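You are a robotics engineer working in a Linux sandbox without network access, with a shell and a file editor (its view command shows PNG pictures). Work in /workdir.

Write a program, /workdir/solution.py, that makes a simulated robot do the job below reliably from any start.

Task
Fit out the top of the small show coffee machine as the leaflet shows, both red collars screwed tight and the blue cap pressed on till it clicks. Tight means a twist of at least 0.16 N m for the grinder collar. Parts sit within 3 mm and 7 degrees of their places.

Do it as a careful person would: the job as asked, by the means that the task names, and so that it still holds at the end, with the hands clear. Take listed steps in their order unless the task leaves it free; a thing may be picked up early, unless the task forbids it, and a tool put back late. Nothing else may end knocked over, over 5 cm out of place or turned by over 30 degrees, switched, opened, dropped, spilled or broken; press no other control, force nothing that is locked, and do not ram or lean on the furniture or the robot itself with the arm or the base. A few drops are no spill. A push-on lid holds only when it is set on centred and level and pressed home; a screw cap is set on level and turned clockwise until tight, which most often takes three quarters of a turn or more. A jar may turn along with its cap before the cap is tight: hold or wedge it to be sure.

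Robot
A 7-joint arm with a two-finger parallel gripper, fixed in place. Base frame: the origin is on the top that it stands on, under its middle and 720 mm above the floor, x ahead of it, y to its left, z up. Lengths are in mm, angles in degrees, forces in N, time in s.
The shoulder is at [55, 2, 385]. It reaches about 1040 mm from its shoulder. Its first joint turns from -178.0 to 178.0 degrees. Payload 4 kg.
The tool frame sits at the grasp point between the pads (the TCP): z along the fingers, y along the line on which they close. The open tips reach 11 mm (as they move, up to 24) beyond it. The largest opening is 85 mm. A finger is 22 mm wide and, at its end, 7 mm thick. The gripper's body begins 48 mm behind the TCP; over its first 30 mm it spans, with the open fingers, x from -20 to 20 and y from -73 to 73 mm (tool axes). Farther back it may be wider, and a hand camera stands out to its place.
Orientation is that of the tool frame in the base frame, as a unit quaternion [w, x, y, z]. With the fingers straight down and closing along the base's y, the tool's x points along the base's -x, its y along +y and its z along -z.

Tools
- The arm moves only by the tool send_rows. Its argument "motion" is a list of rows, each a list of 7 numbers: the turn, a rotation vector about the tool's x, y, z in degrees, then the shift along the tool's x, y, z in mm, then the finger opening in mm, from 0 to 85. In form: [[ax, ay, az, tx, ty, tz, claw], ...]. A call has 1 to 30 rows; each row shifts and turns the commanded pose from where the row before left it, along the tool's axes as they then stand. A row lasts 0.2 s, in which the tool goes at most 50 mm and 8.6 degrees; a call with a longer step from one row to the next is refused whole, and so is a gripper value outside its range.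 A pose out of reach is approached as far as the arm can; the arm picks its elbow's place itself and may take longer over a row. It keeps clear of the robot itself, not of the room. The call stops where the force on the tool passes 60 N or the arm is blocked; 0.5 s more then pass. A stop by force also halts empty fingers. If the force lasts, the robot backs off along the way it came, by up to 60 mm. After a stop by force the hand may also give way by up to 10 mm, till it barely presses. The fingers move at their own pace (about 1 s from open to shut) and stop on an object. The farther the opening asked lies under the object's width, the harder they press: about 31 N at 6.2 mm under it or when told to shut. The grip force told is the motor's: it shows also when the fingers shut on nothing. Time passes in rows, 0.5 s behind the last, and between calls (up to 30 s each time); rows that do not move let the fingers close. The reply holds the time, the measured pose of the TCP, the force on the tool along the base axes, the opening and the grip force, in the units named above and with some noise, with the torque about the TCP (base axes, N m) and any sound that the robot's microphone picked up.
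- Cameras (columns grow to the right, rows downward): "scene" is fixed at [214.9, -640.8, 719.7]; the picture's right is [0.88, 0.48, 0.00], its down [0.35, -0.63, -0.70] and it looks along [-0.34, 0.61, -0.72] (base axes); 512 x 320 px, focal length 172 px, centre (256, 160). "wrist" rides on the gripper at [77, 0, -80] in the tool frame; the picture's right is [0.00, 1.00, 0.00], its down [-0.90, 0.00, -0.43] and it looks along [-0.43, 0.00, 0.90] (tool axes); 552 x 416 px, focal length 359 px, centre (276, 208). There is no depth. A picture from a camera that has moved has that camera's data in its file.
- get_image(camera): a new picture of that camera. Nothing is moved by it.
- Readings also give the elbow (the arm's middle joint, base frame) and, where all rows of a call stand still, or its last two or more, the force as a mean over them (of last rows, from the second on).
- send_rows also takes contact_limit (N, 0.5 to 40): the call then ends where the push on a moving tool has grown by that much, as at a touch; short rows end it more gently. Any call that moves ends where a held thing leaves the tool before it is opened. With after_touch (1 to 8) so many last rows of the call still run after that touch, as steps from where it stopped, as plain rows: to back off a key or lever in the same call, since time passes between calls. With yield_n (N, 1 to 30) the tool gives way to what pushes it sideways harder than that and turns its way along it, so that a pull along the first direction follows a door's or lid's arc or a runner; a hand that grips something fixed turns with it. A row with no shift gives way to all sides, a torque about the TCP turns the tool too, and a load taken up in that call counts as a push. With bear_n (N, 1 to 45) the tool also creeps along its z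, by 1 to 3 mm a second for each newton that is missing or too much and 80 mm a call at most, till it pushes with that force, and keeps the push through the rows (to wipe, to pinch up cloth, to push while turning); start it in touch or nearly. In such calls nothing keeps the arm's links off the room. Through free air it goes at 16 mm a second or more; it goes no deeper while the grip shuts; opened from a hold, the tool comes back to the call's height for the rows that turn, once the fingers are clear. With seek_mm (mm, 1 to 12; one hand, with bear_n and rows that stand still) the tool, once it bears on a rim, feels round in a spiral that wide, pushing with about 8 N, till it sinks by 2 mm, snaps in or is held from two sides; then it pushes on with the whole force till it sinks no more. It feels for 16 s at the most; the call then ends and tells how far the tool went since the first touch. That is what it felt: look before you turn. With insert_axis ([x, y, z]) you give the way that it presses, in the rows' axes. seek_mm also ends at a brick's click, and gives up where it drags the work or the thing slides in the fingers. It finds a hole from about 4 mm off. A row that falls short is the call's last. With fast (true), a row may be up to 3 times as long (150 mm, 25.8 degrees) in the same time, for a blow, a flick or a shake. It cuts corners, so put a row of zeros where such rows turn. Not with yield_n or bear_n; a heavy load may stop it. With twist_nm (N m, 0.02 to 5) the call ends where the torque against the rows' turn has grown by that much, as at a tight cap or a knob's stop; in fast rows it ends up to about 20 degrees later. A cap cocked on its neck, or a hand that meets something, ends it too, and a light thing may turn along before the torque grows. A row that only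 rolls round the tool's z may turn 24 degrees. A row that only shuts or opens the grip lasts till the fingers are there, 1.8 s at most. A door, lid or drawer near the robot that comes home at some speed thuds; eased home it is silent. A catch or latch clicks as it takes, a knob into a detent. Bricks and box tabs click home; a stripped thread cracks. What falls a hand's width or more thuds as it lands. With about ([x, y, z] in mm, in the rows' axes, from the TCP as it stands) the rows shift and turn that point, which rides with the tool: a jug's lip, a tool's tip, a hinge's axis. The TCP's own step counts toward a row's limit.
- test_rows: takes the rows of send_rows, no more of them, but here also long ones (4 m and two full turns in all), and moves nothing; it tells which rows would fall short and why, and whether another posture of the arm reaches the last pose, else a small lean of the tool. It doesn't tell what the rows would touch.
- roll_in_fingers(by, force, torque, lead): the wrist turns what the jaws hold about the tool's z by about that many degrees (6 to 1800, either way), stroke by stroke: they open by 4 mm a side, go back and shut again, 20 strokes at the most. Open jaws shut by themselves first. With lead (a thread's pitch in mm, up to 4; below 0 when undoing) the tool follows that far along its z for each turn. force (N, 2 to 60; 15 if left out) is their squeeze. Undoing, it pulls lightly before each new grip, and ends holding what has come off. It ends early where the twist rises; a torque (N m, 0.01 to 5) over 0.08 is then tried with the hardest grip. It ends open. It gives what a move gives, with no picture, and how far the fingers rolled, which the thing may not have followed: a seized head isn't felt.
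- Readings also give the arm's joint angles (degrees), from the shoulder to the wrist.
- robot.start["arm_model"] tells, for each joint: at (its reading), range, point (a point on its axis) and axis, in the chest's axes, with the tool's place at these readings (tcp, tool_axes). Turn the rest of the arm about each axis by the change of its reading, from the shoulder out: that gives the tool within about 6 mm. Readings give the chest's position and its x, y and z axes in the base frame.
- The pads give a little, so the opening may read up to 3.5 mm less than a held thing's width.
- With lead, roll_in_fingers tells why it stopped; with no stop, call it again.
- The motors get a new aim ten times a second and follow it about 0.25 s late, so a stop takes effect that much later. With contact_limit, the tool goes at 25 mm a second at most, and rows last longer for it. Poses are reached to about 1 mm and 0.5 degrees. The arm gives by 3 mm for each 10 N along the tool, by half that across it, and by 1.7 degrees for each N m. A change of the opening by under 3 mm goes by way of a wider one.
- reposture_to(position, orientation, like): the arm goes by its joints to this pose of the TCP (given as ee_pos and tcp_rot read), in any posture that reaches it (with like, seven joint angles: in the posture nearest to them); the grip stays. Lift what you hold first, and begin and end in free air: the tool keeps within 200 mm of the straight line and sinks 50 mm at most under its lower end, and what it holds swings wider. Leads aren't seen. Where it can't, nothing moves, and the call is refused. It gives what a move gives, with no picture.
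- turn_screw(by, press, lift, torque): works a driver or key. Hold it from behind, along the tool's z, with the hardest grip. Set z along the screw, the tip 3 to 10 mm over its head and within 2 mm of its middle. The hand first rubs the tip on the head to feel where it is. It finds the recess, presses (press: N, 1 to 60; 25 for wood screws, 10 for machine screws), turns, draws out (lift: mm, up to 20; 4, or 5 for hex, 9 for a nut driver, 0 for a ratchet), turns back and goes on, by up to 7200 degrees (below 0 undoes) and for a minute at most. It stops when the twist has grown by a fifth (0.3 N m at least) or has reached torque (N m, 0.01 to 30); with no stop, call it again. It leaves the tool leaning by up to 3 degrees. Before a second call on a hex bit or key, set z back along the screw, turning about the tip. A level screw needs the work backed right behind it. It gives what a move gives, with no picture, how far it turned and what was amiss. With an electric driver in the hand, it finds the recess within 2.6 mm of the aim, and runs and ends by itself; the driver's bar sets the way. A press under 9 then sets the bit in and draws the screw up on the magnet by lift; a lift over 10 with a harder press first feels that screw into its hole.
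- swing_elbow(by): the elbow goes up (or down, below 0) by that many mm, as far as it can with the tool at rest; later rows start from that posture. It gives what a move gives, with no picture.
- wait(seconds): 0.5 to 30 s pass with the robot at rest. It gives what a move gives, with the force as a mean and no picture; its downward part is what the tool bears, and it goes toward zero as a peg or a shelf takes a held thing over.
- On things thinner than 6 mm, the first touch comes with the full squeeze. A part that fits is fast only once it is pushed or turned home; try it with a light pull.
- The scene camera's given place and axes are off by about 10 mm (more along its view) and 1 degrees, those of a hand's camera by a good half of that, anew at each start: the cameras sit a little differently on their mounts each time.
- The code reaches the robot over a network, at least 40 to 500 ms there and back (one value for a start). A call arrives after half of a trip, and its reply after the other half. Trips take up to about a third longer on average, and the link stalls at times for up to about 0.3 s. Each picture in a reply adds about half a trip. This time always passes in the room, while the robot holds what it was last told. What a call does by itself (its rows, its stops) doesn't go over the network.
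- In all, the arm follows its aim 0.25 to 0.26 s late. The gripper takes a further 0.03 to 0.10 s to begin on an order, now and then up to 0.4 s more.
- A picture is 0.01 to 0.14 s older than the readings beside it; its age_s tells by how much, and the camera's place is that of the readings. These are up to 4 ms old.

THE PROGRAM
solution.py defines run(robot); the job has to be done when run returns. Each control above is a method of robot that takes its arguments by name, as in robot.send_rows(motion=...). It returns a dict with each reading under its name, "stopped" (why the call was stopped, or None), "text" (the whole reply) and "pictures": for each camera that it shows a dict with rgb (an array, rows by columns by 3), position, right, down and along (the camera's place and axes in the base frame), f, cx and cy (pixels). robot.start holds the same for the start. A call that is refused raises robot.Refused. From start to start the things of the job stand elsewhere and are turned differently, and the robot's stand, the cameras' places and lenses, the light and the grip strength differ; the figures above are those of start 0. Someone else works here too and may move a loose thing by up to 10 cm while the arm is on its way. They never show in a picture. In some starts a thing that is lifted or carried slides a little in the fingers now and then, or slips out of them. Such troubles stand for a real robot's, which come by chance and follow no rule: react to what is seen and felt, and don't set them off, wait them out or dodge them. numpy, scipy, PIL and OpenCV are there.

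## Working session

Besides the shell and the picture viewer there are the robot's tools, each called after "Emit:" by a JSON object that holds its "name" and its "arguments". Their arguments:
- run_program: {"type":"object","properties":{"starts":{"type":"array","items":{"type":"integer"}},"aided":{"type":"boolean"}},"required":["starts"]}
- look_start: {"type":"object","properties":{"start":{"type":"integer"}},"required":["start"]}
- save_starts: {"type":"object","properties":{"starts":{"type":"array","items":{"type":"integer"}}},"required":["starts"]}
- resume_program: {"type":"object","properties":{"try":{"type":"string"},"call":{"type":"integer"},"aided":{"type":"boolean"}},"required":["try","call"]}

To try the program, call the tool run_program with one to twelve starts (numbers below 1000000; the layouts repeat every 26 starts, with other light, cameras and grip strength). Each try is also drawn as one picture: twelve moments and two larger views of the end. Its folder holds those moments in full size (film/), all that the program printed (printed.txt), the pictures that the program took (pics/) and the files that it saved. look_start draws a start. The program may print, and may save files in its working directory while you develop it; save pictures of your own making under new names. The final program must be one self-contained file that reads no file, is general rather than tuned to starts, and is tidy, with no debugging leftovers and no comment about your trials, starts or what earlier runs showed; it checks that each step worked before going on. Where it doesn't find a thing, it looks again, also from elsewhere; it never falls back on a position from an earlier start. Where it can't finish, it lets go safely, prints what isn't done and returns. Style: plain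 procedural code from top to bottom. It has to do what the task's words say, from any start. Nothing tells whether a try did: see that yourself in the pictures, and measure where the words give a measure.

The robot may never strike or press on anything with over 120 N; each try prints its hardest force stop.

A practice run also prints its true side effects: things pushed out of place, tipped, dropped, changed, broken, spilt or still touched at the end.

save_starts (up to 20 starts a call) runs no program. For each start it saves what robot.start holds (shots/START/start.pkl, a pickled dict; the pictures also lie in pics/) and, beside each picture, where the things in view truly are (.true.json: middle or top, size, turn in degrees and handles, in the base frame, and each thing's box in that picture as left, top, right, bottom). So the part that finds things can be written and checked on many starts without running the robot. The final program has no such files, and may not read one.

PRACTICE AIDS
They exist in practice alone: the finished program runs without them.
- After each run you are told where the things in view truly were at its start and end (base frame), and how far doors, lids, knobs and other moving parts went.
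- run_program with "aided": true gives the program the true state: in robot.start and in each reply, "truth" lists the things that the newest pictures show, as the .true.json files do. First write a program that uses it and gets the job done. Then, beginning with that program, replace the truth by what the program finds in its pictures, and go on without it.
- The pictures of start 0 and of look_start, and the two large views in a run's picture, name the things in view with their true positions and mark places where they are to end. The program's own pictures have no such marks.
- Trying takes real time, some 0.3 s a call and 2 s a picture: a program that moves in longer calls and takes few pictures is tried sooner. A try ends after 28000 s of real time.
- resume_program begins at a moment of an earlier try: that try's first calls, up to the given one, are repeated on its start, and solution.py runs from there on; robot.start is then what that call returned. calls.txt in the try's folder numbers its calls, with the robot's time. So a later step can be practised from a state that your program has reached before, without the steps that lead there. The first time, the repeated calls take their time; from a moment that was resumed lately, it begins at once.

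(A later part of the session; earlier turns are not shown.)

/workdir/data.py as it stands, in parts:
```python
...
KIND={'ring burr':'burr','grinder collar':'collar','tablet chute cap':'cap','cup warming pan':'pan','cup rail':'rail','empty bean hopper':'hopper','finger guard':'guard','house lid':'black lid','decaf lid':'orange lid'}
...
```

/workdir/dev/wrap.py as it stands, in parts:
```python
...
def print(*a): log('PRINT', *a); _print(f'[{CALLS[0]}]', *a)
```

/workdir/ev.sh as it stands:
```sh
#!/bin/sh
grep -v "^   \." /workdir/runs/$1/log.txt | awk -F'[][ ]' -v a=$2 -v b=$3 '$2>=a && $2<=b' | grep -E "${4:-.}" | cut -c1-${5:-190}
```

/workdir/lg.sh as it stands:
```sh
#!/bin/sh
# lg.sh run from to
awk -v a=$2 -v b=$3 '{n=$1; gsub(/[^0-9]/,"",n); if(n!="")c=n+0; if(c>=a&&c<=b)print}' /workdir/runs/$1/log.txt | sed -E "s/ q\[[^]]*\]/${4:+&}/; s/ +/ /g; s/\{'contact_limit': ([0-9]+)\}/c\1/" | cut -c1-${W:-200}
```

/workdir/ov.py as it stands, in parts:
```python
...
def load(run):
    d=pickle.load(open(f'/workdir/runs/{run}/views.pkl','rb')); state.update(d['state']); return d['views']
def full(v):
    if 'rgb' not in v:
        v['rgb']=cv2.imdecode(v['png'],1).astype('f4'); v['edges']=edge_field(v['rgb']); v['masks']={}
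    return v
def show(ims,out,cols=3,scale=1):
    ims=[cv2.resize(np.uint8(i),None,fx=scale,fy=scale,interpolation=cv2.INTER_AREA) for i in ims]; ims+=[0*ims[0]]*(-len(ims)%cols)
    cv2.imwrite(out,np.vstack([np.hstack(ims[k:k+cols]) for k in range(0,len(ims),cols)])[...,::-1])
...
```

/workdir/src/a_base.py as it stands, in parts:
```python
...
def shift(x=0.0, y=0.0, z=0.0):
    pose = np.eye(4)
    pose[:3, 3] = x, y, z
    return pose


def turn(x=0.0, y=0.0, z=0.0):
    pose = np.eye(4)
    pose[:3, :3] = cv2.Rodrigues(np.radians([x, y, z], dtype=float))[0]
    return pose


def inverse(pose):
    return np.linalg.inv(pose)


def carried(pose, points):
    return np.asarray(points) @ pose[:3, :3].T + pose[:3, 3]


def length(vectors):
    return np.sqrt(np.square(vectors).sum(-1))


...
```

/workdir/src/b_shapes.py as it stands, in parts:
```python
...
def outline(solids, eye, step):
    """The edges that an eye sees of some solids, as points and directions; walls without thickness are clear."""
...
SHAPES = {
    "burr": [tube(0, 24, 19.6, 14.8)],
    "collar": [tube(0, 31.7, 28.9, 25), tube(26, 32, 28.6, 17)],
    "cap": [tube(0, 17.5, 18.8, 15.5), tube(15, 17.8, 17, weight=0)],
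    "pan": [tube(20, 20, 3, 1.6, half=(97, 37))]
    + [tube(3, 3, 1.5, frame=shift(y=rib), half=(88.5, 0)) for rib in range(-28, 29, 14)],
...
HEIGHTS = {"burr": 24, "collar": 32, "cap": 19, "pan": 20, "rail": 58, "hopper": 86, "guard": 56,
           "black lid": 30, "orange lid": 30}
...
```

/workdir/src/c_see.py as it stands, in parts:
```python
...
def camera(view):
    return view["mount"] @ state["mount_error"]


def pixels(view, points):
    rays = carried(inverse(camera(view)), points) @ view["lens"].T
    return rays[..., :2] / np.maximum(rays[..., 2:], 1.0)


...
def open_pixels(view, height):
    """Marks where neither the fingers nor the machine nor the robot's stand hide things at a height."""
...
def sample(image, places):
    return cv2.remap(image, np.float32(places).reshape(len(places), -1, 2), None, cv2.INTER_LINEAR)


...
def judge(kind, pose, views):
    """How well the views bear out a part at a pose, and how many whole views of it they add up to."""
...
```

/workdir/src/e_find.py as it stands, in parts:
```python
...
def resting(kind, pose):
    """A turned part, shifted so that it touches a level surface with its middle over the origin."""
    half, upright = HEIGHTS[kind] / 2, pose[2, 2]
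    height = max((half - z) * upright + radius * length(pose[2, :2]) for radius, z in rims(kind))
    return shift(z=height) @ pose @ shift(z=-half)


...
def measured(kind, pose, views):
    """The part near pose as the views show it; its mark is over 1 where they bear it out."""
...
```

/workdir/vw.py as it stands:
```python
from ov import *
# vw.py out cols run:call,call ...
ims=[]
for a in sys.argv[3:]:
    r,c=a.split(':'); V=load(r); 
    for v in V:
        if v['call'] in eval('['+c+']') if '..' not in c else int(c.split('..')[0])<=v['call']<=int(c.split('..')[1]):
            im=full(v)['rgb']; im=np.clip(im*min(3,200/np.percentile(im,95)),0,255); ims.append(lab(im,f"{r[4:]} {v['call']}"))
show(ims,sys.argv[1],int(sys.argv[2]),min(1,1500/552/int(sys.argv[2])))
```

Emit:
{"name": "run_program", "arguments": {"starts": [117,128,129,131,132,136,137,139,140,144,145,146], "aided": true}}

```text
start 117: the program ran to its end; ended at 1807 s after 734 calls; force stops 0; side effects: none; picture: runs/031_start117/film.png
truly, at the start (base frame, mm): cup rail middle [476.0, 340.0, 29.0], turned 73.0 degrees; ring burr middle [413.0, 536.0, 12.0], turned -47.0 degrees; empty bean hopper middle [39.0, 295.0, 38.0], turned 18.0 degrees; finger guard middle [296.0, 240.0, 28.0], turned 17.0 degrees; decaf lid middle [219.0, 422.0, 15.0], turned 168.0 degrees; grinder collar middle [485.0, -510.0, 16.0], turned -137.0 degrees; grinder collar middle [378.0, 354.0, 16.0], turned -7.0 degrees
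truly, at the end (base frame, mm): cup warming pan middle [410.0, 50.0, 300.0], turned -90.0 degrees; cup rail middle [361.0, 49.0, 319.0], turned 90.0 degrees; empty bean hopper middle [237.0, -22.0, 357.0], turned -26.0 degrees; finger guard middle [236.0, -22.0, 360.0], turned 179.0 degrees; house lid middle [237.0, -22.0, 408.0], turned 84.0 degrees; empty bean hopper middle [237.0, 122.0, 357.0], turned 36.0 degrees; finger guard middle [237.0, 122.0, 360.0], turned -53.0 degrees; decaf lid middle [238.0, 122.0, 408.0], turned 138.0 degrees; tablet chute cap middle [317.0, 50.0, 300.0], turned 35.0 degrees; grinder collar middle [237.0, -22.0, 312.0], turned -87.0 degrees; grinder collar middle [237.0, 122.0, 312.0], turned -16.0 degrees
[101] house burr: the burr slipped out of the fingers
[585] house lid: the arm was stopped on its way (stopped in row 5: the arm was blocked (arm near the robot's body); the commanded pose is now the measured one)
[617] house lid: the black lid slipped out of the fingers
[650] house lid: the arm was stopped on its way (stopped in row 6: the arm was blocked (arm near the robot's body); the commanded pose is now the measured one)
[730] All parts are fitted.

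start 128: the program ran to its end; ended at 1067 s after 462 calls; force stops 0; side effects: none; picture: runs/031_start128/film.png
truly, at the start (base frame, mm): cup warming pan middle [472.0, -109.0, 10.0], turned 84.0 degrees; cup rail middle [461.0, 407.0, 29.0], turned -127.0 degrees; ring burr middle [449.0, -285.0, 12.0], turned 14.0 degrees; empty bean hopper middle [296.0, -136.0, 43.0], turned 88.0 degrees; finger guard middle [347.0, -25.0, 28.0], turned -28.0 degrees; house lid middle [252.0, -437.0, 15.0], turned 65.0 degrees; ring burr middle [334.0, 465.0, 12.0], turned 178.0 degrees; empty bean hopper middle [86.0, 290.0, 43.0], turned -46.0 degrees; finger guard middle [208.0, 390.0, 28.0], turned -94.0 degrees; decaf lid middle [178.0, 525.0, 15.0], turned -160.0 degrees; tablet chute cap middle [373.0, -278.0, 10.0], turned -91.0 degrees; grinder collar middle [250.0, -305.0, 16.0], turned 59.0 degrees; grinder collar middle [370.0, 592.0, 16.0], turned -175.0 degrees
truly, at the end (base frame, mm): cup warming pan middle [410.0, 149.0, 300.0], turned -90.0 degrees; cup rail middle [361.0, 150.0, 319.0], turned -90.0 degrees; empty bean hopper middle [237.0, 78.0, 357.0], turned 138.0 degrees; finger guard middle [347.0, -25.0, 28.0], turned -28.0 degrees; house lid middle [252.0, -437.0, 15.0], turned 65.0 degrees; empty bean hopper middle [86.0, 290.0, 43.0], turned -46.0 degrees; tablet chute cap middle [317.0, 150.0, 300.0], turned -21.0 degrees; grinder collar middle [237.0, 78.0, 312.0], turned 138.0 degrees; grinder collar middle [237.0, 222.0, 312.0], turned -174.0 degrees; coffee bag middle [-68.0, 550.0, 108.0], turned 82.0 degrees
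[344] decaf hopper: the hopper is no longer where it was
[383] decaf hopper: the hopper is no longer where it was
[422] decaf hopper: the hopper is no longer where it was
[461] decaf hopper: the hopper is no longer where it was
[462] Not done: decaf hopper, house guard, decaf guard, house lid, decaf lid

start 129: the program ran to its end; ended at 980 s after 457 calls; force stops 0; side effects: none; picture: runs/031_start129/film.png
truly, at the start (base frame, mm): cup rail middle [475.0, 400.0, 29.0], turned 90.0 degrees; house lid middle [256.0, -503.0, 15.0], turned -17.0 degrees; ring burr middle [529.0, 391.0, 12.0], turned 163.0 degrees; empty bean hopper middle [368.0, 266.0, 43.0], turned -157.0 degrees; finger guard middle [325.0, 565.0, 28.0], turned -134.0 degrees; decaf lid middle [155.0, 467.0, 15.0], turned 59.0 degrees; tablet chute cap middle [428.0, -518.0, 10.0], turned 17.0 degrees; grinder collar middle [341.0, 423.0, 16.0], turned -2.0 degrees
truly, at the end (base frame, mm): cup warming pan middle [409.0, 50.0, 300.0], turned -90.0 degrees; cup rail middle [361.0, 50.0, 319.0], turned 90.0 degrees; empty bean hopper middle [238.0, -22.0, 357.0], turned 155.0 degrees; finger guard middle [238.0, -23.0, 360.0], turned 162.0 degrees; house lid middle [237.0, -23.0, 408.0], turned 53.0 degrees; empty bean hopper middle [236.0, 122.0, 357.0], turned -146.0 degrees; decaf lid middle [236.0, 122.0, 408.0], turned 20.0 degrees; tablet chute cap middle [317.0, 50.0, 300.0], turned 86.0 degrees; grinder collar middle [237.0, -22.0, 312.0], turned 30.0 degrees; grinder collar middle [237.0, 122.0, 312.0], turned -18.0 degrees
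[457] All parts are fitted.

start 131: the program ran to its end; ended at 1229 s after 551 calls; force stops 0; side effects: none; picture: runs/031_start131/film.png
truly, at the start (base frame, mm): cup warming pan middle [487.0, -330.0, 10.0], turned 96.0 degrees; cup rail middle [502.0, 224.0, 29.0], turned 87.0 degrees; ring burr middle [387.0, -293.0, 12.0], turned 67.0 degrees; empty bean hopper middle [253.0, -324.0, 43.0], turned -171.0 degrees; finger guard middle [319.0, -624.0, 28.0], turned 158.0 degrees; house lid middle [254.0, -509.0, 15.0], turned 175.0 degrees; ring burr middle [360.0, 185.0, 12.0], turned -85.0 degrees; empty bean hopper middle [243.0, 214.0, 43.0], turned -78.0 degrees; finger guard middle [426.0, 401.0, 28.0], turned 3.0 degrees; decaf lid middle [154.0, 381.0, 15.0], turned -132.0 degrees; tablet chute cap middle [434.0, -539.0, 10.0], turned -73.0 degrees; grinder collar middle [377.0, -423.0, 16.0], turned 73.0 degrees; grinder collar middle [386.0, 281.0, 16.0], turned 18.0 degrees
truly, at the end (base frame, mm): cup warming pan middle [409.0, -50.0, 300.0], turned 90.0 degrees; cup rail middle [361.0, -49.0, 319.0], turned -90.0 degrees; empty bean hopper middle [237.0, -121.0, 357.0], turned -133.0 degrees; finger guard middle [237.0, -121.0, 360.0], turned 118.0 degrees; house lid middle [237.0, -121.0, 408.0], turned 155.0 degrees; empty bean hopper middle [237.0, 22.0, 357.0], turned -120.0 degrees; finger guard middle [238.0, 22.0, 360.0], turned -147.0 degrees; decaf lid middle [237.0, 22.0, 408.0], turned 168.0 degrees; tablet chute cap middle [317.0, -50.0, 300.0], turned -34.0 degrees; grinder collar middle [237.0, -122.0, 312.0], turned 93.0 degrees; grinder collar middle [237.0, 22.0, 312.0], turned -1.0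 degrees
[61] house burr: the burr slipped out of the fingers
[113] decaf burr: the burr slipped out of the fingers
[551] All parts are fitted.

start 132: the program ran to its end; ended at 889 s after 367 calls; force stops 0; side effects: none; picture: runs/031_start132/film.png
truly, at the start (base frame, mm): cup warming pan middle [465.0, -253.0, 10.0], turned 88.0 degrees; cup rail middle [498.0, 382.0, 29.0], turned 92.0 degrees; ring burr middle [362.0, -156.0, 12.0], turned 153.0 degrees; empty bean hopper middle [246.0, -298.0, 43.0], turned 0.0 degrees; finger guard middle [275.0, -439.0, 28.0], turned 177.0 degrees; house lid middle [361.0, -550.0, 15.0], turned 13.0 degrees; ring burr middle [390.0, 406.0, 12.0], turned 4.0 degrees; empty bean hopper middle [193.0, 287.0, 43.0], turned -127.0 degrees; finger guard middle [392.0, 263.0, 28.0], turned 167.0 degrees; decaf lid middle [158.0, 582.0, 15.0], turned -115.0 degrees; tablet chute cap middle [473.0, -441.0, 10.0], turned 23.0 degrees; grinder collar middle [360.0, -304.0, 16.0], turned 86.0 degrees; grinder collar middle [324.0, 559.0, 16.0], turned 17.0 degrees
truly, at the end (base frame, mm): cup warming pan middle [473.0, -254.0, 10.0], turned 86.0 degrees; ring burr middle [236.0, -22.0, 302.0], turned 180.0 degrees; empty bean hopper middle [246.0, -298.0, 43.0], turned 0.0 degrees; finger guard middle [275.0, -439.0, 28.0], turned 177.0 degrees; house lid middle [361.0, -550.0, 15.0], turned 13.0 degrees; ring burr middle [237.0, 123.0, 302.0], turned -6.0 degrees; empty bean hopper middle [193.0, 287.0, 43.0], turned -127.0 degrees; decaf lid middle [158.0, 582.0, 15.0], turned -115.0 degrees; tablet chute cap middle [420.0, 96.0, 300.0], turned -169.0 degrees; grinder collar middle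 [237.0, -22.0, 312.0], turned 104.0 degrees; grinder collar middle [237.0, 122.0, 312.0], turned -13.0 degrees
[70] house burr: the burr slipped out of the fingers
[289] blue cap: the cap slipped out of the fingers
[309] blue cap: the cap did not click home
[328] blue cap: the cap did not click home
[347] blue cap: the cap did not click home
[366] blue cap: the cap did not click home
[367] Not done: blue cap, warming pan, cup rail, house hopper, decaf hopper, house guard, decaf guard, house lid, decaf lid

start 136: the program ran to its end; ended at 947 s after 394 calls; force stops 0; side effects: none; picture: runs/031_start136/film.png
truly, at the start (base frame, mm): cup warming pan middle [470.0, -263.0, 10.0], turned 92.0 degrees; cup rail middle [479.0, 281.0, 29.0], turned -70.0 degrees; ring burr middle [517.0, 105.0, 12.0], turned -81.0 degrees; empty bean hopper middle [298.0, -284.0, 43.0], turned 112.0 degrees; finger guard middle [388.0, -525.0, 28.0], turned 129.0 degrees; house lid middle [264.0, -458.0, 15.0], turned 14.0 degrees; tablet chute cap middle [384.0, -429.0, 10.0], turned 169.0 degrees; grinder collar middle [357.0, -154.0, 16.0], turned 8.0 degrees; grinder collar middle [344.0, 615.0, 16.0], turned 136.0 degrees
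truly, at the end (base frame, mm): cup warming pan middle [410.0, 50.0, 300.0], turned -90.0 degrees; cup rail middle [519.0, 294.0, 10.0], turned -71.0 degrees; ring burr middle [237.0, -22.0, 302.0], turned -60.0 degrees; empty bean hopper middle [298.0, -284.0, 43.0], turned 112.0 degrees; finger guard middle [388.0, -525.0, 28.0], turned 129.0 degrees; house lid middle [264.0, -458.0, 15.0], turned 14.0 degrees; finger guard middle [243.0, 433.0, 28.0], turned 40.0 degrees; tablet chute cap middle [317.0, 50.0, 300.0], turned 139.0 degrees; grinder collar middle [237.0, -22.0, 312.0], turned 78.0 degrees; grinder collar middle [237.0, 122.0, 312.0], turned 106.0 degrees
[208] blue cap: the cap slipped out of the fingers
[356] cup rail: the rail slipped out of the fingers
[378] cup rail: there is no room to grip the rail
[383] cup rail: there is no room to grip the rail
[388] cup rail: there is no room to grip the rail
[393] cup rail: there is no room to grip the rail
[394] Not done: cup rail, house hopper, decaf hopper, house guard, decaf guard, house lid, decaf lid

start 137: the program ran to its end; ended at 1682 s after 727 calls; force stops 0; side effects: none; picture: runs/031_start137/film.png
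truly, at the start (base frame, mm): cup warming pan middle [478.0, -202.0, 10.0], turned -77.0 degrees; cup rail middle [469.0, 328.0, 29.0], turned -99.0 degrees; house lid middle [258.0, -439.0, 15.0], turned -18.0 degrees; ring burr middle [380.0, 279.0, 12.0], turned -8.0 degrees; empty bean hopper middle [150.0, 316.0, 43.0], turned 80.0 degrees; finger guard middle [337.0, 485.0, 28.0], turned -114.0 degrees; decaf lid middle [106.0, 560.0, 15.0], turned -15.0 degrees; tablet chute cap middle [382.0, -493.0, 10.0], turned -87.0 degrees; grinder collar middle [500.0, -449.0, 16.0], turned 64.0 degrees; grinder collar middle [359.0, 391.0, 16.0], turned 4.0 degrees
truly, at the end (base frame, mm): cup warming pan middle [409.0, 50.0, 300.0], turned 90.0 degrees; cup rail middle [361.0, 51.0, 319.0], turned -90.0 degrees; empty bean hopper middle [237.0, -23.0, 357.0], turned 139.0 degrees; finger guard middle [238.0, -23.0, 360.0], turned 47.0 degrees; house lid middle [237.0, -22.0, 408.0], turned 43.0 degrees; empty bean hopper middle [237.0, 122.0, 357.0], turned 36.0 degrees; decaf lid middle [237.0, 122.0, 408.0], turned -65.0 degrees; tablet chute cap middle [317.0, 50.0, 300.0], turned -18.0 degrees; grinder collar middle [237.0, -22.0, 312.0], turned 103.0 degrees; grinder collar middle [237.0, 122.0, 312.0], turned 19.0 degrees
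[76] house burr: the burr slipped out of the fingers
[167] decaf collar: the collar slipped out of the fingers
[307] decaf collar: the collar did not go into its seat
[727] All parts are fitted.

start 139: the program ran to its end; ended at 1072 s after 484 calls; force stops 0; side effects: none; picture: runs/031_start139/film.png
truly, at the start (base frame, mm): cup warming pan middle [431.0, -349.0, 10.0], turned 85.0 degrees; cup rail middle [514.0, 158.0, 29.0], turned -88.0 degrees; ring burr middle [366.0, -158.0, 12.0], turned -110.0 degrees; empty bean hopper middle [256.0, -251.0, 43.0], turned 84.0 degrees; finger guard middle [337.0, -557.0, 28.0], turned -23.0 degrees; house lid middle [266.0, -396.0, 15.0], turned 92.0 degrees; tablet chute cap middle [256.0, -506.0, 10.0], turned -43.0 degrees; grinder collar middle [518.0, -94.0, 16.0], turned -170.0 degrees
truly, at the end (base frame, mm): cup warming pan middle [410.0, 49.0, 300.0], turned -90.0 degrees; cup rail middle [362.0, 50.0, 319.0], turned -90.0 degrees; empty bean hopper middle [238.0, -22.0, 357.0], turned 144.0 degrees; finger guard middle [238.0, -22.0, 360.0], turned 56.0 degrees; house lid middle [237.0, -22.0, 408.0], turned 153.0 degrees; empty bean hopper middle [237.0, 122.0, 357.0], turned 11.0 degrees; decaf lid middle [237.0, 121.0, 408.0], turned 40.0 degrees; tablet chute cap middle [317.0, 50.0, 300.0], turned 47.0 degrees; grinder collar middle [237.0, -22.0, 312.0], turned -161.0 degrees; grinder collar middle [237.0, 122.0, 312.0], turned 165.0 degrees
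[220] warming pan: the pan is no longer where it was
[484] All parts are fitted.

start 140: the program ran to its end; ended at 1209 s after 482 calls; force stops 0; side effects: none; picture: runs/031_start140/film.png
truly, at the start (base frame, mm): cup warming pan middle [484.0, -251.0, 10.0], turned 109.0 degrees; cup rail middle [478.0, 522.0, 29.0], turned -80.0 degrees; ring burr middle [505.0, -44.0, 12.0], turned 160.0 degrees; empty bean hopper middle [255.0, -200.0, 43.0], turned 90.0 degrees; finger guard middle [359.0, -501.0, 28.0], turned -131.0 degrees; house lid middle [289.0, -339.0, 15.0], turned -176.0 degrees; ring burr middle [388.0, 451.0, 12.0], turned 141.0 degrees; empty bean hopper middle [74.0, 324.0, 43.0], turned -28.0 degrees; finger guard middle [355.0, 321.0, 28.0], turned -63.0 degrees; tablet chute cap middle [478.0, -419.0, 10.0], turned -32.0 degrees; grinder collar middle [412.0, -74.0, 16.0], turned -131.0 degrees; grinder collar middle [464.0, 329.0, 16.0], turned 50.0 degrees
truly, at the end (base frame, mm): cup warming pan middle [410.0, 100.0, 300.0], turned -90.0 degrees; cup rail middle [361.0, 100.0, 319.0], turned -90.0 degrees; empty bean hopper middle [237.0, 28.0, 357.0], turned 160.0 degrees; finger guard middle [238.0, 27.0, 360.0], turned -51.0 degrees; house lid middle [236.0, 27.0, 408.0], turned -106.0 degrees; empty bean hopper middle [238.0, 172.0, 357.0], turned -65.0 degrees; finger guard middle [238.0, 172.0, 360.0], turned -153.0 degrees; decaf lid middle [237.0, 171.0, 408.0], turned -160.0 degrees; tablet chute cap middle [317.0, 100.0, 300.0], turned 26.0 degrees; grinder collar middle [237.0, 28.0, 312.0], turned -11.0 degrees; grinder collar middle [237.0, 172.0, 312.0], turned 40.0 degrees
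[482] All parts are fitted.

start 144: the program ran to its end; ended at 1278 s after 501 calls; force stops 0; side effects: none; picture: runs/031_start144/film.png
truly, at the start (base frame, mm): cup warming pan middle [489.0, -247.0, 10.0], turned 93.0 degrees; ring burr middle [506.0, 55.0, 12.0], turned -51.0 degrees; empty bean hopper middle [257.0, -205.0, 43.0], turned 77.0 degrees; finger guard middle [466.0, -419.0, 28.0], turned -98.0 degrees; house lid middle [295.0, -438.0, 15.0], turned 73.0 degrees; empty bean hopper middle [91.0, 293.0, 43.0], turned -157.0 degrees; decaf lid middle [223.0, 526.0, 15.0], turned -111.0 degrees; tablet chute cap middle [393.0, -160.0, 10.0], turned -100.0 degrees; grinder collar middle [384.0, -300.0, 16.0], turned 108.0 degrees
truly, at the end (base frame, mm): cup warming pan middle [410.0, 51.0, 300.0], turned -90.0 degrees; cup rail middle [361.0, 50.0, 319.0], turned -90.0 degrees; empty bean hopper middle [237.0, -21.0, 357.0], turned 128.0 degrees; finger guard middle [237.0, -22.0, 360.0], turned 62.0 degrees; house lid middle [237.0, -22.0, 408.0], turned 133.0 degrees; empty bean hopper middle [237.0, 122.0, 357.0], turned 154.0 degrees; decaf lid middle [237.0, 121.0, 408.0], turned -118.0 degrees; tablet chute cap middle [317.0, 50.0, 300.0], turned -25.0 degrees; grinder collar middle [237.0, -22.0, 312.0], turned 174.0 degrees; grinder collar middle [237.0, 122.0, 312.0], turned 136.0 degrees
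[129] house collar: the collar is no longer where it was
[455] decaf lid: the orange lid slipped out of the fingers
[501] All parts are fitted.

start 145: the program ran to its end; ended at 1172 s after 505 calls; force stops 0; side effects: none; picture: runs/031_start145/film.png
truly, at the start (base frame, mm): cup warming pan middle [487.0, -243.0, 10.0], turned 97.0 degrees; cup rail middle [475.0, 430.0, 29.0], turned -107.0 degrees; ring burr middle [360.0, -200.0, 12.0], turned -72.0 degrees; empty bean hopper middle [246.0, -220.0, 43.0], turned -172.0 degrees; finger guard middle [391.0, -340.0, 28.0], turned 6.0 degrees; house lid middle [248.0, -492.0, 15.0], turned -83.0 degrees; empty bean hopper middle [163.0, 288.0, 43.0], turned -32.0 degrees; tablet chute cap middle [425.0, -511.0, 10.0], turned 46.0 degrees; grinder collar middle [303.0, -363.0, 16.0], turned -99.0 degrees; grinder collar middle [288.0, 448.0, 16.0], turned 73.0 degrees
truly, at the end (base frame, mm): cup warming pan middle [410.0, 49.0, 300.0], turned -90.0 degrees; cup rail middle [361.0, 51.0, 319.0], turned -90.0 degrees; empty bean hopper middle [237.0, -22.0, 357.0], turned -111.0 degrees; finger guard middle [237.0, -21.0, 360.0], turned 167.0 degrees; house lid middle [237.0, -22.0, 408.0], turned -11.0 degrees; empty bean hopper middle [237.0, 123.0, 357.0], turned -93.0 degrees; finger guard middle [237.0, 123.0, 360.0], turned -69.0 degrees; decaf lid middle [237.0, 124.0, 408.0], turned 154.0 degrees; tablet chute cap middle [317.0, 50.0, 300.0], turned 117.0 degrees; grinder collar middle [237.0, -22.0, 312.0], turned -58.0 degrees; grinder collar middle [237.0, 122.0, 312.0], turned 43.0 degrees
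[455] decaf lid: the orange lid slipped out of the fingers
[505] All parts are fitted.

start 146: the program ran to its end; ended at 1204 s after 461 calls; force stops 0; side effects: none; picture: runs/031_start146/film.png
truly, at the start (base frame, mm): cup warming pan middle [490.0, -296.0, 10.0], turned 87.0 degrees; cup rail middle [473.0, 432.0, 29.0], turned 104.0 degrees; ring burr middle [469.0, -118.0, 12.0], turned 146.0 degrees; empty bean hopper middle [275.0, -254.0, 43.0], turned -6.0 degrees; finger guard middle [390.0, -237.0, 28.0], turned 173.0 degrees; house lid middle [272.0, -428.0, 15.0], turned 93.0 degrees; ring burr middle [318.0, 288.0, 12.0], turned 116.0 degrees; empty bean hopper middle [160.0, 281.0, 43.0], turned 112.0 degrees; finger guard middle [276.0, 367.0, 28.0], turned 78.0 degrees; decaf lid middle [163.0, 569.0, 15.0], turned 35.0 degrees; tablet chute cap middle [209.0, -120.0, 10.0], turned 37.0 degrees; grinder collar middle [422.0, -470.0, 16.0], turned 30.0 degrees; grinder collar middle [351.0, 448.0, 16.0], turned 106.0 degrees
truly, at the end (base frame, mm): cup warming pan middle [409.0, 49.0, 300.0], turned -90.0 degrees; cup rail middle [361.0, 50.0, 319.0], turned 90.0 degrees; empty bean hopper middle [238.0, -22.0, 357.0], turned 53.0 degrees; finger guard middle [238.0, -22.0, 360.0], turned -37.0 degrees; house lid middle [237.0, -23.0, 408.0], turned 153.0 degrees; empty bean hopper middle [237.0, 121.0, 357.0], turned 55.0 degrees; finger guard middle [236.0, 121.0, 360.0], turned 58.0 degrees; decaf lid middle [236.0, 122.0, 408.0], turned -5.0 degrees; tablet chute cap middle [317.0, 50.0, 300.0], turned 157.0 degrees; grinder collar middle [237.0, -22.0, 312.0], turned 79.0 degrees; grinder collar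 middle [237.0, 122.0, 312.0], turned 86.0 degrees
[461] All parts are fitted.
```

```bash
cd /workdir; W=170 ./lg.sh 031_start128 328 346; echo; W=170 ./lg.sh 031_start132 283 312
```

```text
 .328 796s fit/put_on/pick/sight/look_at/travel send8 p[137.8 265.2 408.2] F[ 0.2 0. -0.8] tz0.0 w84.7 
 .329 798s it/put_on/pick/sight/look_at/travel/reposture repo0 p[140.2 265.4 407.6] F[ 0.8 0.6 -0.3] tz-0.01 w84.7 
 .330 800s fit/put_on/pick/sight/look_at/travel send7 p[ 83.7 258.6 338.1] F[-0.2 0.6 -0.3] tz0.01 w84.7 
 .331 801s it/put_on/pick/sight/look_at/travel/reposture repo0 p[ 83.9 258.4 338.2] F[-0.1 0.9 0. ] tz-0.01 w84.7 
[332 801s] place True 1.59 hopper [ 87.2 290.4 43. ] [('empty bean hopper', [86.0, 290.0, 43.0], 0, -46.0)]
[332 801s] plan hopper ([-0.18, -0.21, -0.96], 'lean', 15, 24, array([40. , 22.7]))
 .333 805s persist/fit/put_on/pick/go_to/travel send10 p[165.5 262.5 440.9] F[ 0. -0.1 -0.6] tz0.04 w24.2 
 .334 807s persist/fit/put_on/pick/go_to/travel send9 p[249.8 273.4 534.3] F[-0.4 -0.2 -0.7] tz-0.07 w24.2 
 .335 810s persist/fit/put_on/pick/go_to/travel send9 p[270. 397.4 438.8] F[0.3 0.2 1.1] tz0.01 w24.2 
 .336 812s ersist/fit/put_on/pick/go_to/travel/reposture repo0 p[271.1 400.1 438.1] F[-0.1 -0.2 0.5] tz0.0 w24.2 
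 .337 814s persist/fit/put_on/pick/go_to/travel send9 p[169.9 428.3 263.5] F[ 0.3 -0.2 0.2] tz-0.01 w24.2 
 .338 817s persist/fit/put_on/pick/go_to/travel send9 p[ 62.5 347.4 181.3] F[-0.6 0.1 1. ] tz0.03 w24.2 
[339 817s] place True 1.54 hopper [ 86. 290.1 43. ] [('empty bean hopper', [86.0, 290.0, 43.0], 0, -46.0)]
 .340 820s persist/fit/put_on/pick/move send6 c8 p[ 49.4 334.8 124.6] F[0.3 0.6 0.3] tz0.01 w24.2 
[341 820s] place True 1.43 hopper [ 85.9 290.1 43. ] [('empty bean hopper', [86.0, 290.0, 43.0], 0, -46.0)]
 .342 821s persist/fit/put_on/pick/move send1 c8 p[ 50. 335. 118.8] F[ 0.2 1.1 -0.6] tz-0.01 w24.2 
 .343 823s persist/fit/put_on/pick/move send7 c8 p[ 45.9 328.9 92.2] F[ 0.8 0. -0.4] tz0.02 w24.2 
[344 823s] place False 1.43 hopper [ 85.9 290.1 43. ] [('empty bean hopper', [86.0, 290.0, 43.0], 0, -46.0)]
[344 823s] PRINT decaf hopper: the hopper is no longer where it was
 .345 826s persist/back_off/move send4 c10 p[ 55.3 337.7 130.7] F[ 0.1 -1.1 -0.6] tz0.01 w24.2 
 .346 829s t_on/find/look_over/look_twice/look_at/travel send10 p[171.7 451.2 230.3] F[ 0.2 -0.5 1. ] tz0.03 w84.7 

[283 732s] place True 1.76 cap [ 472.5 -440.8 9.5] [('tablet chute cap', [473.0, -441.0, 10.0], 0, 23.0)]
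 .284 734s persist/fit/put_on/pick/set_fingers send1 p[ 471.9 -441. 24.4] F[-0.3 -1.1 1.1] tz0.02 w38.2 
 .285 737s persist/fit/put_on/pick/move send10 p[ 471.9 -440.5 116.2] F[0. 0.4 0.1] tz-0.01 w38.2 
 .286 739s fit/put_on/seat/bring_over/go_to/travel send9 p[ 442. -348.2 344.4] F[-0.6 0.8 -0.5] tz0.0 w38.2 
 .287 742s fit/put_on/seat/bring_over/go_to/travel send9 p[ 448.8 -169.3 353.8] F[-0.1 -0.4 0. ] tz-0.02 w38.2 
 .288 744s fit/put_on/seat/bring_over/go_to/travel send8 p[399.6 -37.3 365.8] F[ 0.5 -0.1 -0.4] tz0.0 w38.2 
 .289 747s fit/put_on/seat/bring_over/go_to/travel send8 p[318.4 50.4 373. ] F[-0.6 0.3 0.1] tz0.0 w28.3 
[289 747s] PRINT blue cap: the cap slipped out of the fingers
 .290 748s persist/back_off/move send4 c10 p[318.3 50. 373.4] F[ 0.6 -0.1 0.3] tz0.0 w0.0 stopped in row 1: the held thing left the tool; the commanded pose is now the me
 .292 750s persist/fit/sits_right/look_at/travel send7 p[329.3 23.2 420.1] F[-0.1 0.4 0. ] tz-0.05 w85.3 
 .293 752s persist/fit/sits_right/look_at/travel send7 p[335.8 -4.2 468. ] F[-0.1 -0.7 -0.3] tz-0.02 w85.3 
 .295 755s persist/fit/sits_right/look_at/travel send8 p[333.9 23.9 469.8] F[-0.3 0.6 -0.6] tz0.0 w85.3 
 .296 757s persist/fit/sits_right/look_at/travel send8 p[327. 51.6 474.3] F[-0.1 -0.3 0.3] tz0.01 w85.3 
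 .297 760s persist/fit/sits_right/look_at/travel send8 p[316. 79.3 474.9] F[0.5 0.1 0.6] tz-0.03 w85.3 
[298 760s] SITS cap True (array([-0.2, -0.4, 0.3]), array([ 0.9, -0.1, -0. ])) []
[299 760s] SITS cap True (array([-0.1, -0. , 2.5]), array([ 0.7, -0.3, 0. ])) []
 .300 763s persist/fit/press_home/hand_over/set_fingers send1 p[315.9 79.3 474.7] F[ 0.2 0.8 -0.6] tz-0.01 w0.1 
 .301 765s persist/fit/press_home/hand_over/go_to/travel send6 p[314.7 63. 419.3] F[-0.4 -0.4 0.1] tz0.0 w0.1 
 .302 766s persist/fit/press_home/hand_over/go_to/travel send5 p[317.5 49.4 372. ] F[-0.1 -0.2 0.5] tz-0.01 w0.1 
 .303 768s persist/fit/press_home/hand_over/move send2 p[316.4 51.1 360.7] F[-0.2 0. -0.4] tz-0.02 w0.1 
 .304 770s persist/fit/press_home/hand_over/move send10 c6 p[317.3 48.6 333.4] F[-1.2 0.6 -0.1] tz0.02 w0.1 
 .305 772s _run_code/persist/fit/press_home send8 {'bear_n': 20} p[317.4 48.5 321.9] F[-4.9 -0.9 20.6] tz-0.02 w0.1 
 .306 775s _run_code/persist/fit/press_home send8 {'bear_n': 30} p[317.4 48.5 321.8] F[-6.9 -0.6 29.1] tz-0.03 w0.1 
 .307 777s _run_code/persist/fit/press_home send8 {'bear_n': 42} p[317.3 48.6 321.7] F[-9.9 -1. 42.9] tz-0.05 w0.1 
 .308 779s persist/fit/press_home/rise/move send7 p[316.7 48.3 366.1] F[-0.5 0.4 -0.6] tz-0.01 w0.1 
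 .309 781s persist/fit/press_home/set_fingers send1 p[316.7 48.4 365.7] F[ 0.2 0.1 -0.1] tz-0.04 w59.8 
[309 781s] PRINT blue cap: the cap did not click home
 .310 783s persist/back_off/move send5 c10 p[317.9 47.5 406.6] F[-0.5 -0.2 0. ] tz0.03 w59.8 
 .312 786s persist/fit/sits_right/look_at/travel send7 p[328.9 22.8 436.4] F[-0.2 0.3 -1.1] tz-0.02 w85.0 
```

```bash
cd /workdir; grep -h -B3 "left the tool" runs/031*/log.txt runs/025*/log.txt | grep "^   \." | sed -E 's/^ +(\.[0-9]+) [0-9]+s [^ ]*\/([a-z_]+\/[a-z_]+) ([a-z0-9]+) .*p(\[[^]]*\]).* (w[0-9.]+) q\[[^]]*\] */\1 \2 \3 \4 \5 /; s/ +/ /g; s/: the held.*//'; grep "^   \..*near the robot's body" runs/031*/log.txt | sed -E 's/log.txt: +(\.[0-9]+) [0-9]+s ([^ ]+) ([a-z0-9]+) .*p(\[[^]]*\]).*q(\[[^]]*\]).*(row [0-9]+).*/\1 \2 \3 \4 \5 \6/; s/ +/ /g'
```

```text
.99 pick/set_fingers send1 [ 370.3 -197.2 31.4] w39.6 
.100 pick/move send10 [ 371.6 -195.8 120.8] w39.6 
.101 go_to/travel send8 [ 370.5 -195.5 399.2] w0.0 thud stopped in row 8
.614 pick/move send7 [ 258.6 -449. 38.4] w41.8 
.616 pick/set_fingers send1 [ 258.8 -449.1 38.7] w22.4 
.617 pick/move send10 [ 260.7 -447.7 127. ] w0.4 stopped in row 10
.60 pick/move send9 [ 386. -291.9 121.6] w39.5 
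.61 go_to/travel send9 [ 383.2 -288.2 427.5] w0.0 thud 
.62 back_off/move send5 [ 383.3 -288.3 427. ] w0.0 stopped in row 1
.111 pick/set_fingers send1 [359.8 185.7 31.3] w39.7 
.112 pick/move send10 [359.6 186.3 119.8] w39.7 
.113 go_to/travel send10 [338.4 161. 348.6] w0.0 thud stopped in row 10
.68 pick/set_fingers send1 [ 364.9 -158.3 33.5] w39.7 
.69 pick/move send10 [ 376.9 -179.9 120.7] w39.7 
.70 go_to/travel send8 [ 396.2 -211.8 297.8] w0.0 thud stopped in row 8
.288 go_to/travel send8 [399.6 -37.3 365.8] w38.2 
.289 go_to/travel send8 [318.4 50.4 373. ] w28.3 
.290 back_off/move send4 [318.3 50. 373.4] w0.0 stopped in row 1
.205 pick/move send9 [ 384. -430.1 116.2] w37.7 
.206 go_to/travel send9 [ 385.6 -363. 344.5] w37.7 
.207 go_to/travel send9 [ 422.9 -185.3 356.6] w37.7 
.208 go_to/travel send8 [405.1 -85. 362.6] w0.0 thud stopped in row 7
.353 pick/move send7 [479.5 281.5 61.5] w32.1 
.355 pick/set_fingers send1 [479.5 281.5 62. ] w11.4 
.356 pick/move send10 [479.3 281.6 147.1] w0.2 stopped in row 10
.73 go_to/travel send10 [ 373.4 -313.1 337.7] w39.6 
.74 go_to/travel send10 [ 336. -129.5 360.6] w39.6 
.75 go_to/travel send9 [237.8 -22.3 381.2] w39.4 
.76 travel/reposture repo0 [237.3 -23.6 380.5] w0.0 the held thing left the tool; the commanded pose is now the measured one
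.166 pick/move send9 [359.1 390.1 119.3] w57.2 
.167 go_to/travel send10 [336.2 300.2 343.4] w46.5 thud 
.168 back_off/move send4 [336.3 300.7 342.9] w0.2 stopped in row 1
.452 pick/set_fingers send1 [221. 525.3 40.6] w21.8 
.453 pick/move send9 [223.2 527.5 128.5] w21.8 
.454 go_to/travel send10 [292.1 455.3 356.3] w21.8 
.455 go_to/travel send10 [306.7 289. 451.7] w0.0 thud stopped in row 10
.452 pick/set_fingers send1 [168.7 514.9 39.7] w21.6 
.453 pick/move send9 [169.5 515. 129.2] w21.6 
.454 go_to/travel send10 [264.1 458.1 343.6] w21.6 
.455 go_to/travel send10 [305.7 379.4 438. ] w0.0 thud stopped in row 8
.106 pick/set_fingers send1 [ 377.2 -304.5 30.3] w57.2 
.107 pick/move send9 [ 378.2 -305.5 117.9] w57.2 
.108 go_to/travel send10 [ 385. -226. 337.3] w0.0 thud stopped in row 10
.285 pick/set_fingers send1 [ 276.6 -238. 93. ] w3.4 
.286 pick/move send9 [ 276.7 -237.1 182.3] w3.4 
.287 go_to/travel send9 [ 275.2 -215.6 441.3] w2.5 thud 
.288 go_to/travel send8 [ 275.1 -215. 440.6] w0.0 stopped in row 1
runs/031_start117/.585 fit/put_on/seat/bring_over/go_to/travel send9 [292.4 -88.8 478.7] [-41 -9 -16 101 -3 88 12] row 5
runs/031_start117/.650 fit/put_on/seat/bring_over/go_to/travel send9 [279.9 -67.9 482.7] [-32 -12 -11 102 -2 89 11] row 6
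```

```bash
cd /workdir; ./ev.sh 031_start137 76 420 "EXAM|PRINT|plan|hold|SITS|set down|drag" 175; python3 vw.py pics/a.png 3 031_start128:341,344 031_start132:298
```

```text
[76 164s] PRINT house burr: the burr slipped out of the fingers
[78 166s] SITS burr True (array([0.5, 0.8, 1.7]), array([-0.7,  0.9,  0. ])) [(array([ 0.3,  1.6, -0. ]), 0)]
[84 176s] SITS burr True (array([-0.1,  0.7,  0.4]), array([-1.1,  0.7, -0. ])) [(array([ 0.3,  1.6, -0. ]), 0)]
[88 184s] plan burr ([0.09, -0.11, -0.99], 'lean', 7, 59.6, array([40. , 22.7]))
[103 213s] hold burr w 39.8 change [0.1 0.4 0.1] tilt [0.3] err [-0.7 -0.3 -0.2] true tilt 0
[112 230s] SITS burr True (array([-0.6,  0.3,  0.1]), array([-0.2, -0.3,  0. ])) [(array([-0.6,  0.6, -0. ]), 0)]
[117 241s] plan collar ([-0.0, -0.0, -1.0], 'lean', 0, 77.7, array([40. , 29.1]))
[132 270s] hold collar w 56.9 change [-0.7 -0.1 -0.4] tilt [0.9] err [-0.4  0.4 -0.9] true tilt 0
[138 280s] SITS collar True (array([0.7, 0.4, 7.3]), array([ 0.1,  0.6, -0. ])) [(array([0.3, 0.6, 6. ]), 0)]
[152 407s] SITS collar True (array([0.5, 0.8, 1.2]), array([0.2, 0.6, 0. ])) [(array([ 0.3,  0.6, -0. ]), 0)]
[156 415s] plan collar ([0.0, -0.0, -1.0], 'lean', 0, 77.7, array([39.1, 35. ]))
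[167 436s] PRINT decaf collar: the collar slipped out of the fingers
[187 478s] EXAMINE [286.7 111.5 290. ] False [('ring burr', [236.0, 122.0, 302.0], 0, -99.0)]
[197 510s] EXAMINE [286.7 -24.5 290. ] False [('grinder collar', [237.0, -22.0, 312.0], 0, 103.0), ('ring burr', [237.0, -21.0, 302.0], 0, -99.0)]
[204 531s] EXAMINE [ 418.7 -100.5  290. ] False []
[213 558s] EXAMINE [366.7 115.5 290. ] False []
[233 608s] EXAMINE [324.2 310.2   0. ] [('collar', array([323.9, 310.5,  16. ]), 0, 1.64)] [('grinder collar', [324.0, 311.0, 16.0], 180, -2.0)]
[235 612s] plan collar ([0.0, -0.0, -1.0], 'lean', 0, 77.7, array([40., 35.]))
[248 635s] hold collar w 57.7 change [-1.6 -1.2 -6. ] tilt [2.2] err [-2.4 -1.9 -6.3] true tilt 180
[253 646s] hold collar w 57.7 change [-0.9 -0.5 -2.6] tilt [0.7] err [-2.7 -2.2 -8.2] true tilt 178
[258 656s] hold collar w 57.7 change [0.5 0.5 1. ] tilt [0.4] err [-2.3 -1.7 -7.6] true tilt 177
[275 683s] hold collar w 57.7 change [-0.3 -0.2 -0.1] tilt [0.2] err [-3.  -2.1 -7.7] true tilt 177
[307 731s] hold collar w 57.7 change [-0.8 -0.1 -0.9] tilt [0.2] err [-3.2 -2.4 -8.7] true tilt 177
[307 731s] PRINT decaf collar: the collar did not go into its seat
[312 746s] hold collar w 57.7 change [-0.5 -1.4 -0.4] tilt [0.1] err [-2.9 -4.4 -9.1] true tilt 177
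[323 769s] EXAMINE [220. 430.   0.] [('collar', array([222.2, 434.8,  16. ]), 180, 1.62)] [('grinder collar', [222.0, 435.0, 16.0], 180, 17.0)]
[323 769s] set down [('collar', array([222.2, 434.8]), np.float64(-1.0))]
[326 775s] plan collar None
[337 794s] plan collar ([-0.17, -0.47, -0.87], 'lean', 150, 77.7, array([40. , 25.8]))
[353 825s] hold collar w 57.0 change [ 0.2 -0.2 -0.7] tilt [102.] err [ 0.5 -0.4 -1.3] true tilt 102
[367 854s] EXAMINE [214.8 444.7   0. ] [('collar', array([215.6, 438.6,  29.6]), 89, 1.64)] [('grinder collar', [216.0, 439.0, 29.0], 90, -161.0)]
[367 854s] set down [('collar', array([210.3, 453.7]), np.float64(0.01))]
[372 867s] plan collar None
[374 869s] plan collar ([-0.41, 0.16, -0.9], 'lean', 74, 77.7, array([38.7, 19.1]))
[396 916s] hold collar w 56.6 change [-0.5 -0.5 -1.3] tilt [7.2] err [-0.4 -0.4 -1.4] true tilt 8
[413 952s] EXAMINE [221.9 448.9   0. ] [('collar', array([217.3, 451.3,  16. ]), 0, 1.62)] [('grinder collar', [218.0, 451.0, 16.0], 0, 49.0)]
[413 952s] set down [('collar', array([217.3, 451.3]), np.float64(1.0))]
[418 965s] plan collar ([0.0, -0.0, -1.0], 'lean', 0, 77.7, array([40., 35.]))
```

View /workdir/pics/a.png

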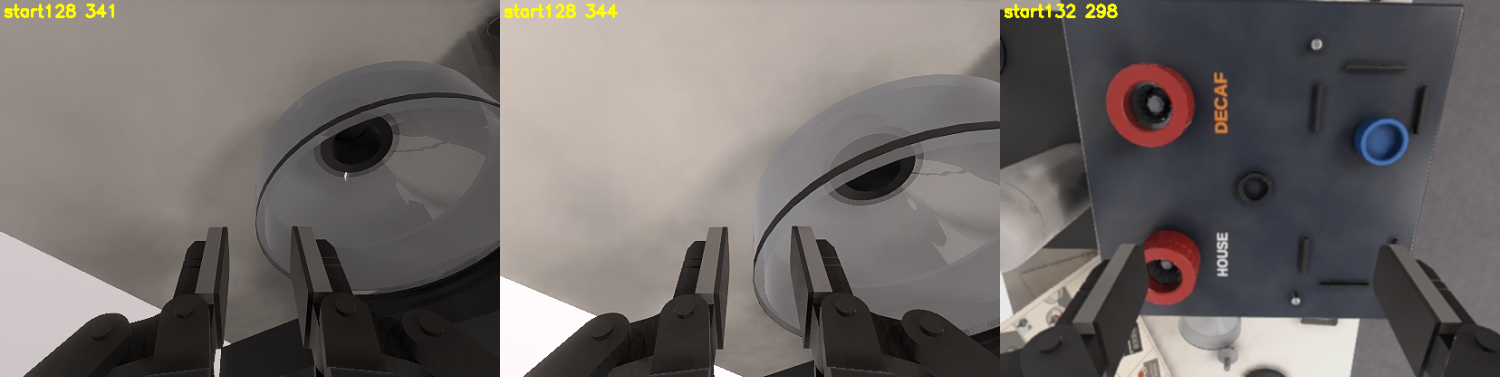

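```bash
cd /workdir; export OMP_NUM_THREADS=1 OPENBLAS_NUM_THREADS=1; cat > t_x.py <<'E'
from ov import *
V=load('031_start128'); S=[full(v) for v in V if v['call'] in (339,341,344)]; P=shift(85.9,290.1); out=[]
m=measured('hopper',P,S); print(m['mark'],m['pose'][:3,3]); print([judge('hopper',m['pose'],[v]) for v in S])
for v in S[1:]:
    im=v['rgb']*(0.4+0.6*open_pixels(v,50)[...,None]); 
    for q in pixels(v,carried(P,outline(SHAPES['hopper'],carried(inverse(P),camera(v)[:3,3]),5)[0])): cv2.circle(im,q.astype(int),1,(0,255,0))
    out.append(im)
V=load('031_start137'); 
for calls in ((224,233),(313,323),(235,245)):
  S=[full(v) for v in V if calls[0]<=v['call']<=calls[1]]; c=(222,435) if calls[0]==313 else (324,311)
  for t in (0,180):
    P=shift(*c)@resting('collar',turn(x=t)); print([v['call'] for v in S],t,measured('collar',P,S)['mark'],[measured('collar',P,[v])['mark'].round(2) for v in S])
  if calls[0]==224: out+=[v['rgb'] for v in S[-2:]]
show(out,'pics/a.png',2)
E
python3 t_x.py
```

```text
1.2028892620582756 [ 85.99 290.05   0.  ]
[(np.float64(0.7636905180491557), np.float64(0.8928514691988038), array([0.52, 0.54, 0.58])), (np.float64(0.6347365336183242), np.float64(0.661039697542533), array([0.55, 0.58, 0.61])), (np.float64(0.2440814590269693), np.float64(0.46694444444444444), array([0.64, 0.67, 0.71]))]
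[227, 233] 0 1.6428118475402722 [np.float64(1.81), np.float64(1.48)]
[227, 233] 180 1.446708279186881 [np.float64(1.39), np.float64(1.61)]
[319, 323] 0 1.419359864755791 [np.float64(0.0), np.float64(1.41)]
[319, 323] 180 1.6094885805099957 [np.float64(0.0), np.float64(1.59)]
[235, 238, 240, 243] 0 1.4886199746747533 [np.float64(1.77), np.float64(1.54), np.float64(1.45), np.float64(1.25)]
[235, 238, 240, 243] 180 1.5675632527328252 [np.float64(1.53), np.float64(1.68), np.float64(1.65), np.float64(1.56)]
```

View /workdir/pics/a.png

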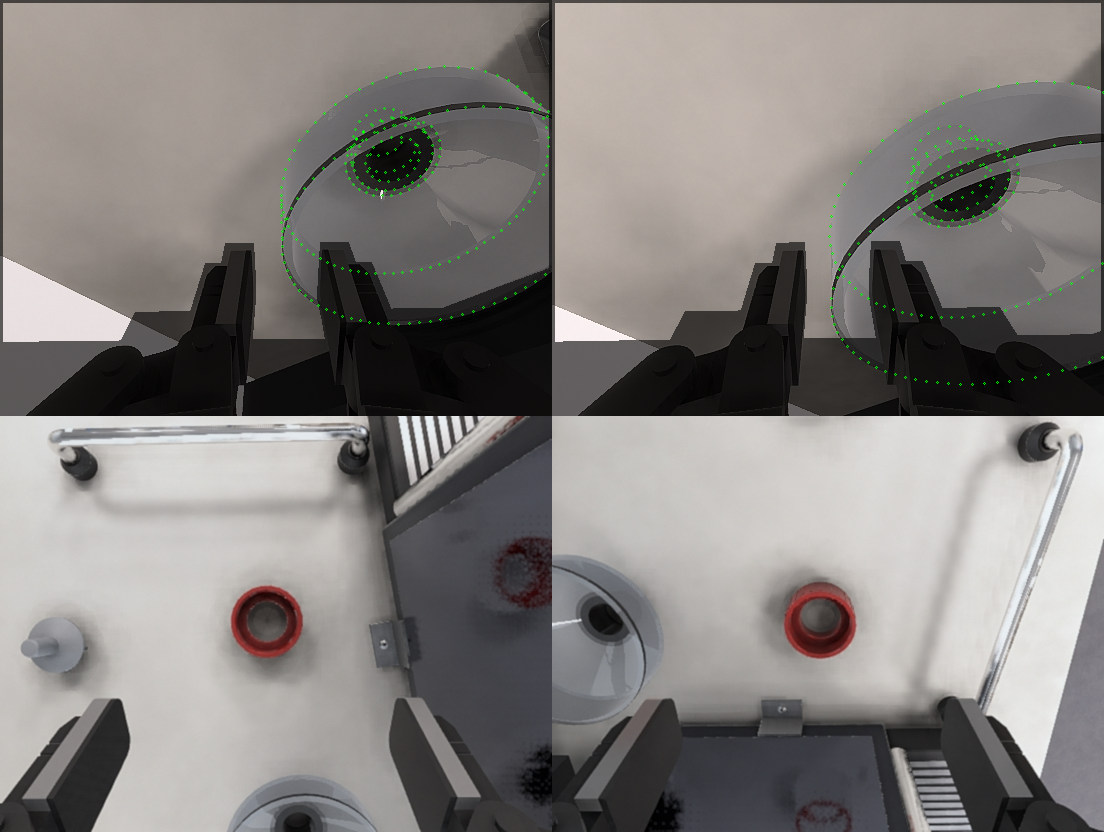

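```bash
cd /workdir; export OMP_NUM_THREADS=1 OPENBLAS_NUM_THREADS=1; cat > t_inv.py <<'E'
from ov import *
from multiprocessing import Pool
def one(r):
    try: V=load(r)
    except Exception: return []
    R=[]; n={}
    for v in V:
        if 'png' not in v or not v.get('truth') or v.get('held') or 'find_machine' in v['who']: continue
        for t in v['truth']:
            k=KIND.get(t['name'])
            if k in('collar','cap') and t['tilt'] in (0,180) and (t['centre'][2]<20 or t['tilt']):
                if n.get((k,t['tilt']),0)>(20 if t['tilt'] else 12): continue
                P=shift(*t['centre'])@shift(z=-HEIGHTS[k]/2); u=pixels(v,t['centre'])
                if not(0<u[0]<552 and 0<u[1]<416): continue
                m=measured(k,P,[full(v)])
                if m['mark']<.9 or m['looks']<.6: continue
                n[k,t['tilt']]=n.get((k,t['tilt']),0)+1
                rad=np.arange(8,19,1.) if k=='cap' else np.arange(19,30,1.); a=np.radians(np.arange(0,360,10))
                pts=np.stack([rad[:,None]*np.cos(a),rad[:,None]*np.sin(a),np.full((11,36),HEIGHTS[k]-.5)],-1)
                c=sample(v['rgb'],pixels(v,carried(m['pose'],pts))).max(2)
                R.append((r,v['call'],k,t['tilt'],length(camera(v)[:3,3]-t['centre']),c))
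        v.pop('rgb',0);v.pop('edges',0);v.pop('masks',0)
    return R
R=sum(Pool(2).map(one,[d[5:] for d in sorted(glob.glob('runs/02[0-5]*')+glob.glob('runs/031*'))]),[]); pickle.dump(R,open('inv.pkl','wb'))
E
time python3 t_inv.py; cat > t_inv2.py <<'E'
from ov import *
R=pickle.load(open('inv.pkl','rb'))
for k in('collar','cap'):
  for t in (0,180):
    C=np.array([r[5] for r in R if r[2]==k and r[3]==t]); print(k,t,len(C),len({r[0] for r in R if r[2]==k and r[3]==t}))
    if not len(C): continue
    P=np.median(C,2); print('  prof',np.median(P/P[:,7:8],0))
    for nm,s in (('ratio',np.median(C[:,2:5],(1,2))/np.median(C[:,7:9],(1,2))),('lowq',np.percentile(C[:,2:6],25,(1,2))/np.median(C[:,8:9],(1,2))),('spread',np.percentile(C[:,2:9],20,(1,2))/np.percentile(C[:,2:9],85,(1,2)))): print('  ',nm,np.percentile(s,[0,1,5,50,95,99,100]))
E
python3 t_inv2.py
```

```text
collar 0 616 48
  prof [0.93 1.   1.01 1.01 1.01 1.01 1.01 1.   0.97 0.94 0.99]
   ratio [0.94 0.98 1.   1.03 1.05 1.06 1.09]
   lowq [0.82 0.88 0.94 1.04 1.07 1.08 1.11]
   spread [0.67 0.75 0.86 0.97 0.98 0.99 0.99]
collar 180 54 3
  prof [0.54 0.53 0.53 0.56 0.62 0.73 0.89 1.   1.04 1.02 1.06]
   ratio [0.39 0.41 0.45 0.56 0.79 0.83 0.83]
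   lowq [0.32 0.32 0.37 0.5  0.61 0.69 0.7 ]
   spread [0.37 0.39 0.41 0.52 0.63 0.64 0.65]
cap 0 492 48
  prof [1.   1.   1.   1.   1.   1.   1.   1.   0.97 0.9  0.89]
   ratio [0.89 0.92 0.97 1.01 1.05 1.08 1.1 ]
   lowq [0.83 0.85 0.92 1.03 1.07 1.09 1.11]
   spread [0.   0.72 0.82 0.98 0.99 0.99 0.99]
cap 180 9 1
  prof [0.83 0.77 0.7  0.64 0.6  0.59 0.76 1.   1.23 1.33 1.27]
   ratio [0.51 0.51 0.51 0.57 0.6  0.6  0.6 ]
   lowq [0.36 0.36 0.36 0.38 0.41 0.41 0.41]
   spread [0.45 0.45 0.45 0.46 0.48 0.48 0.48]
real	0m29.716s
user	0m46.529s
sys	0m5.822s
```

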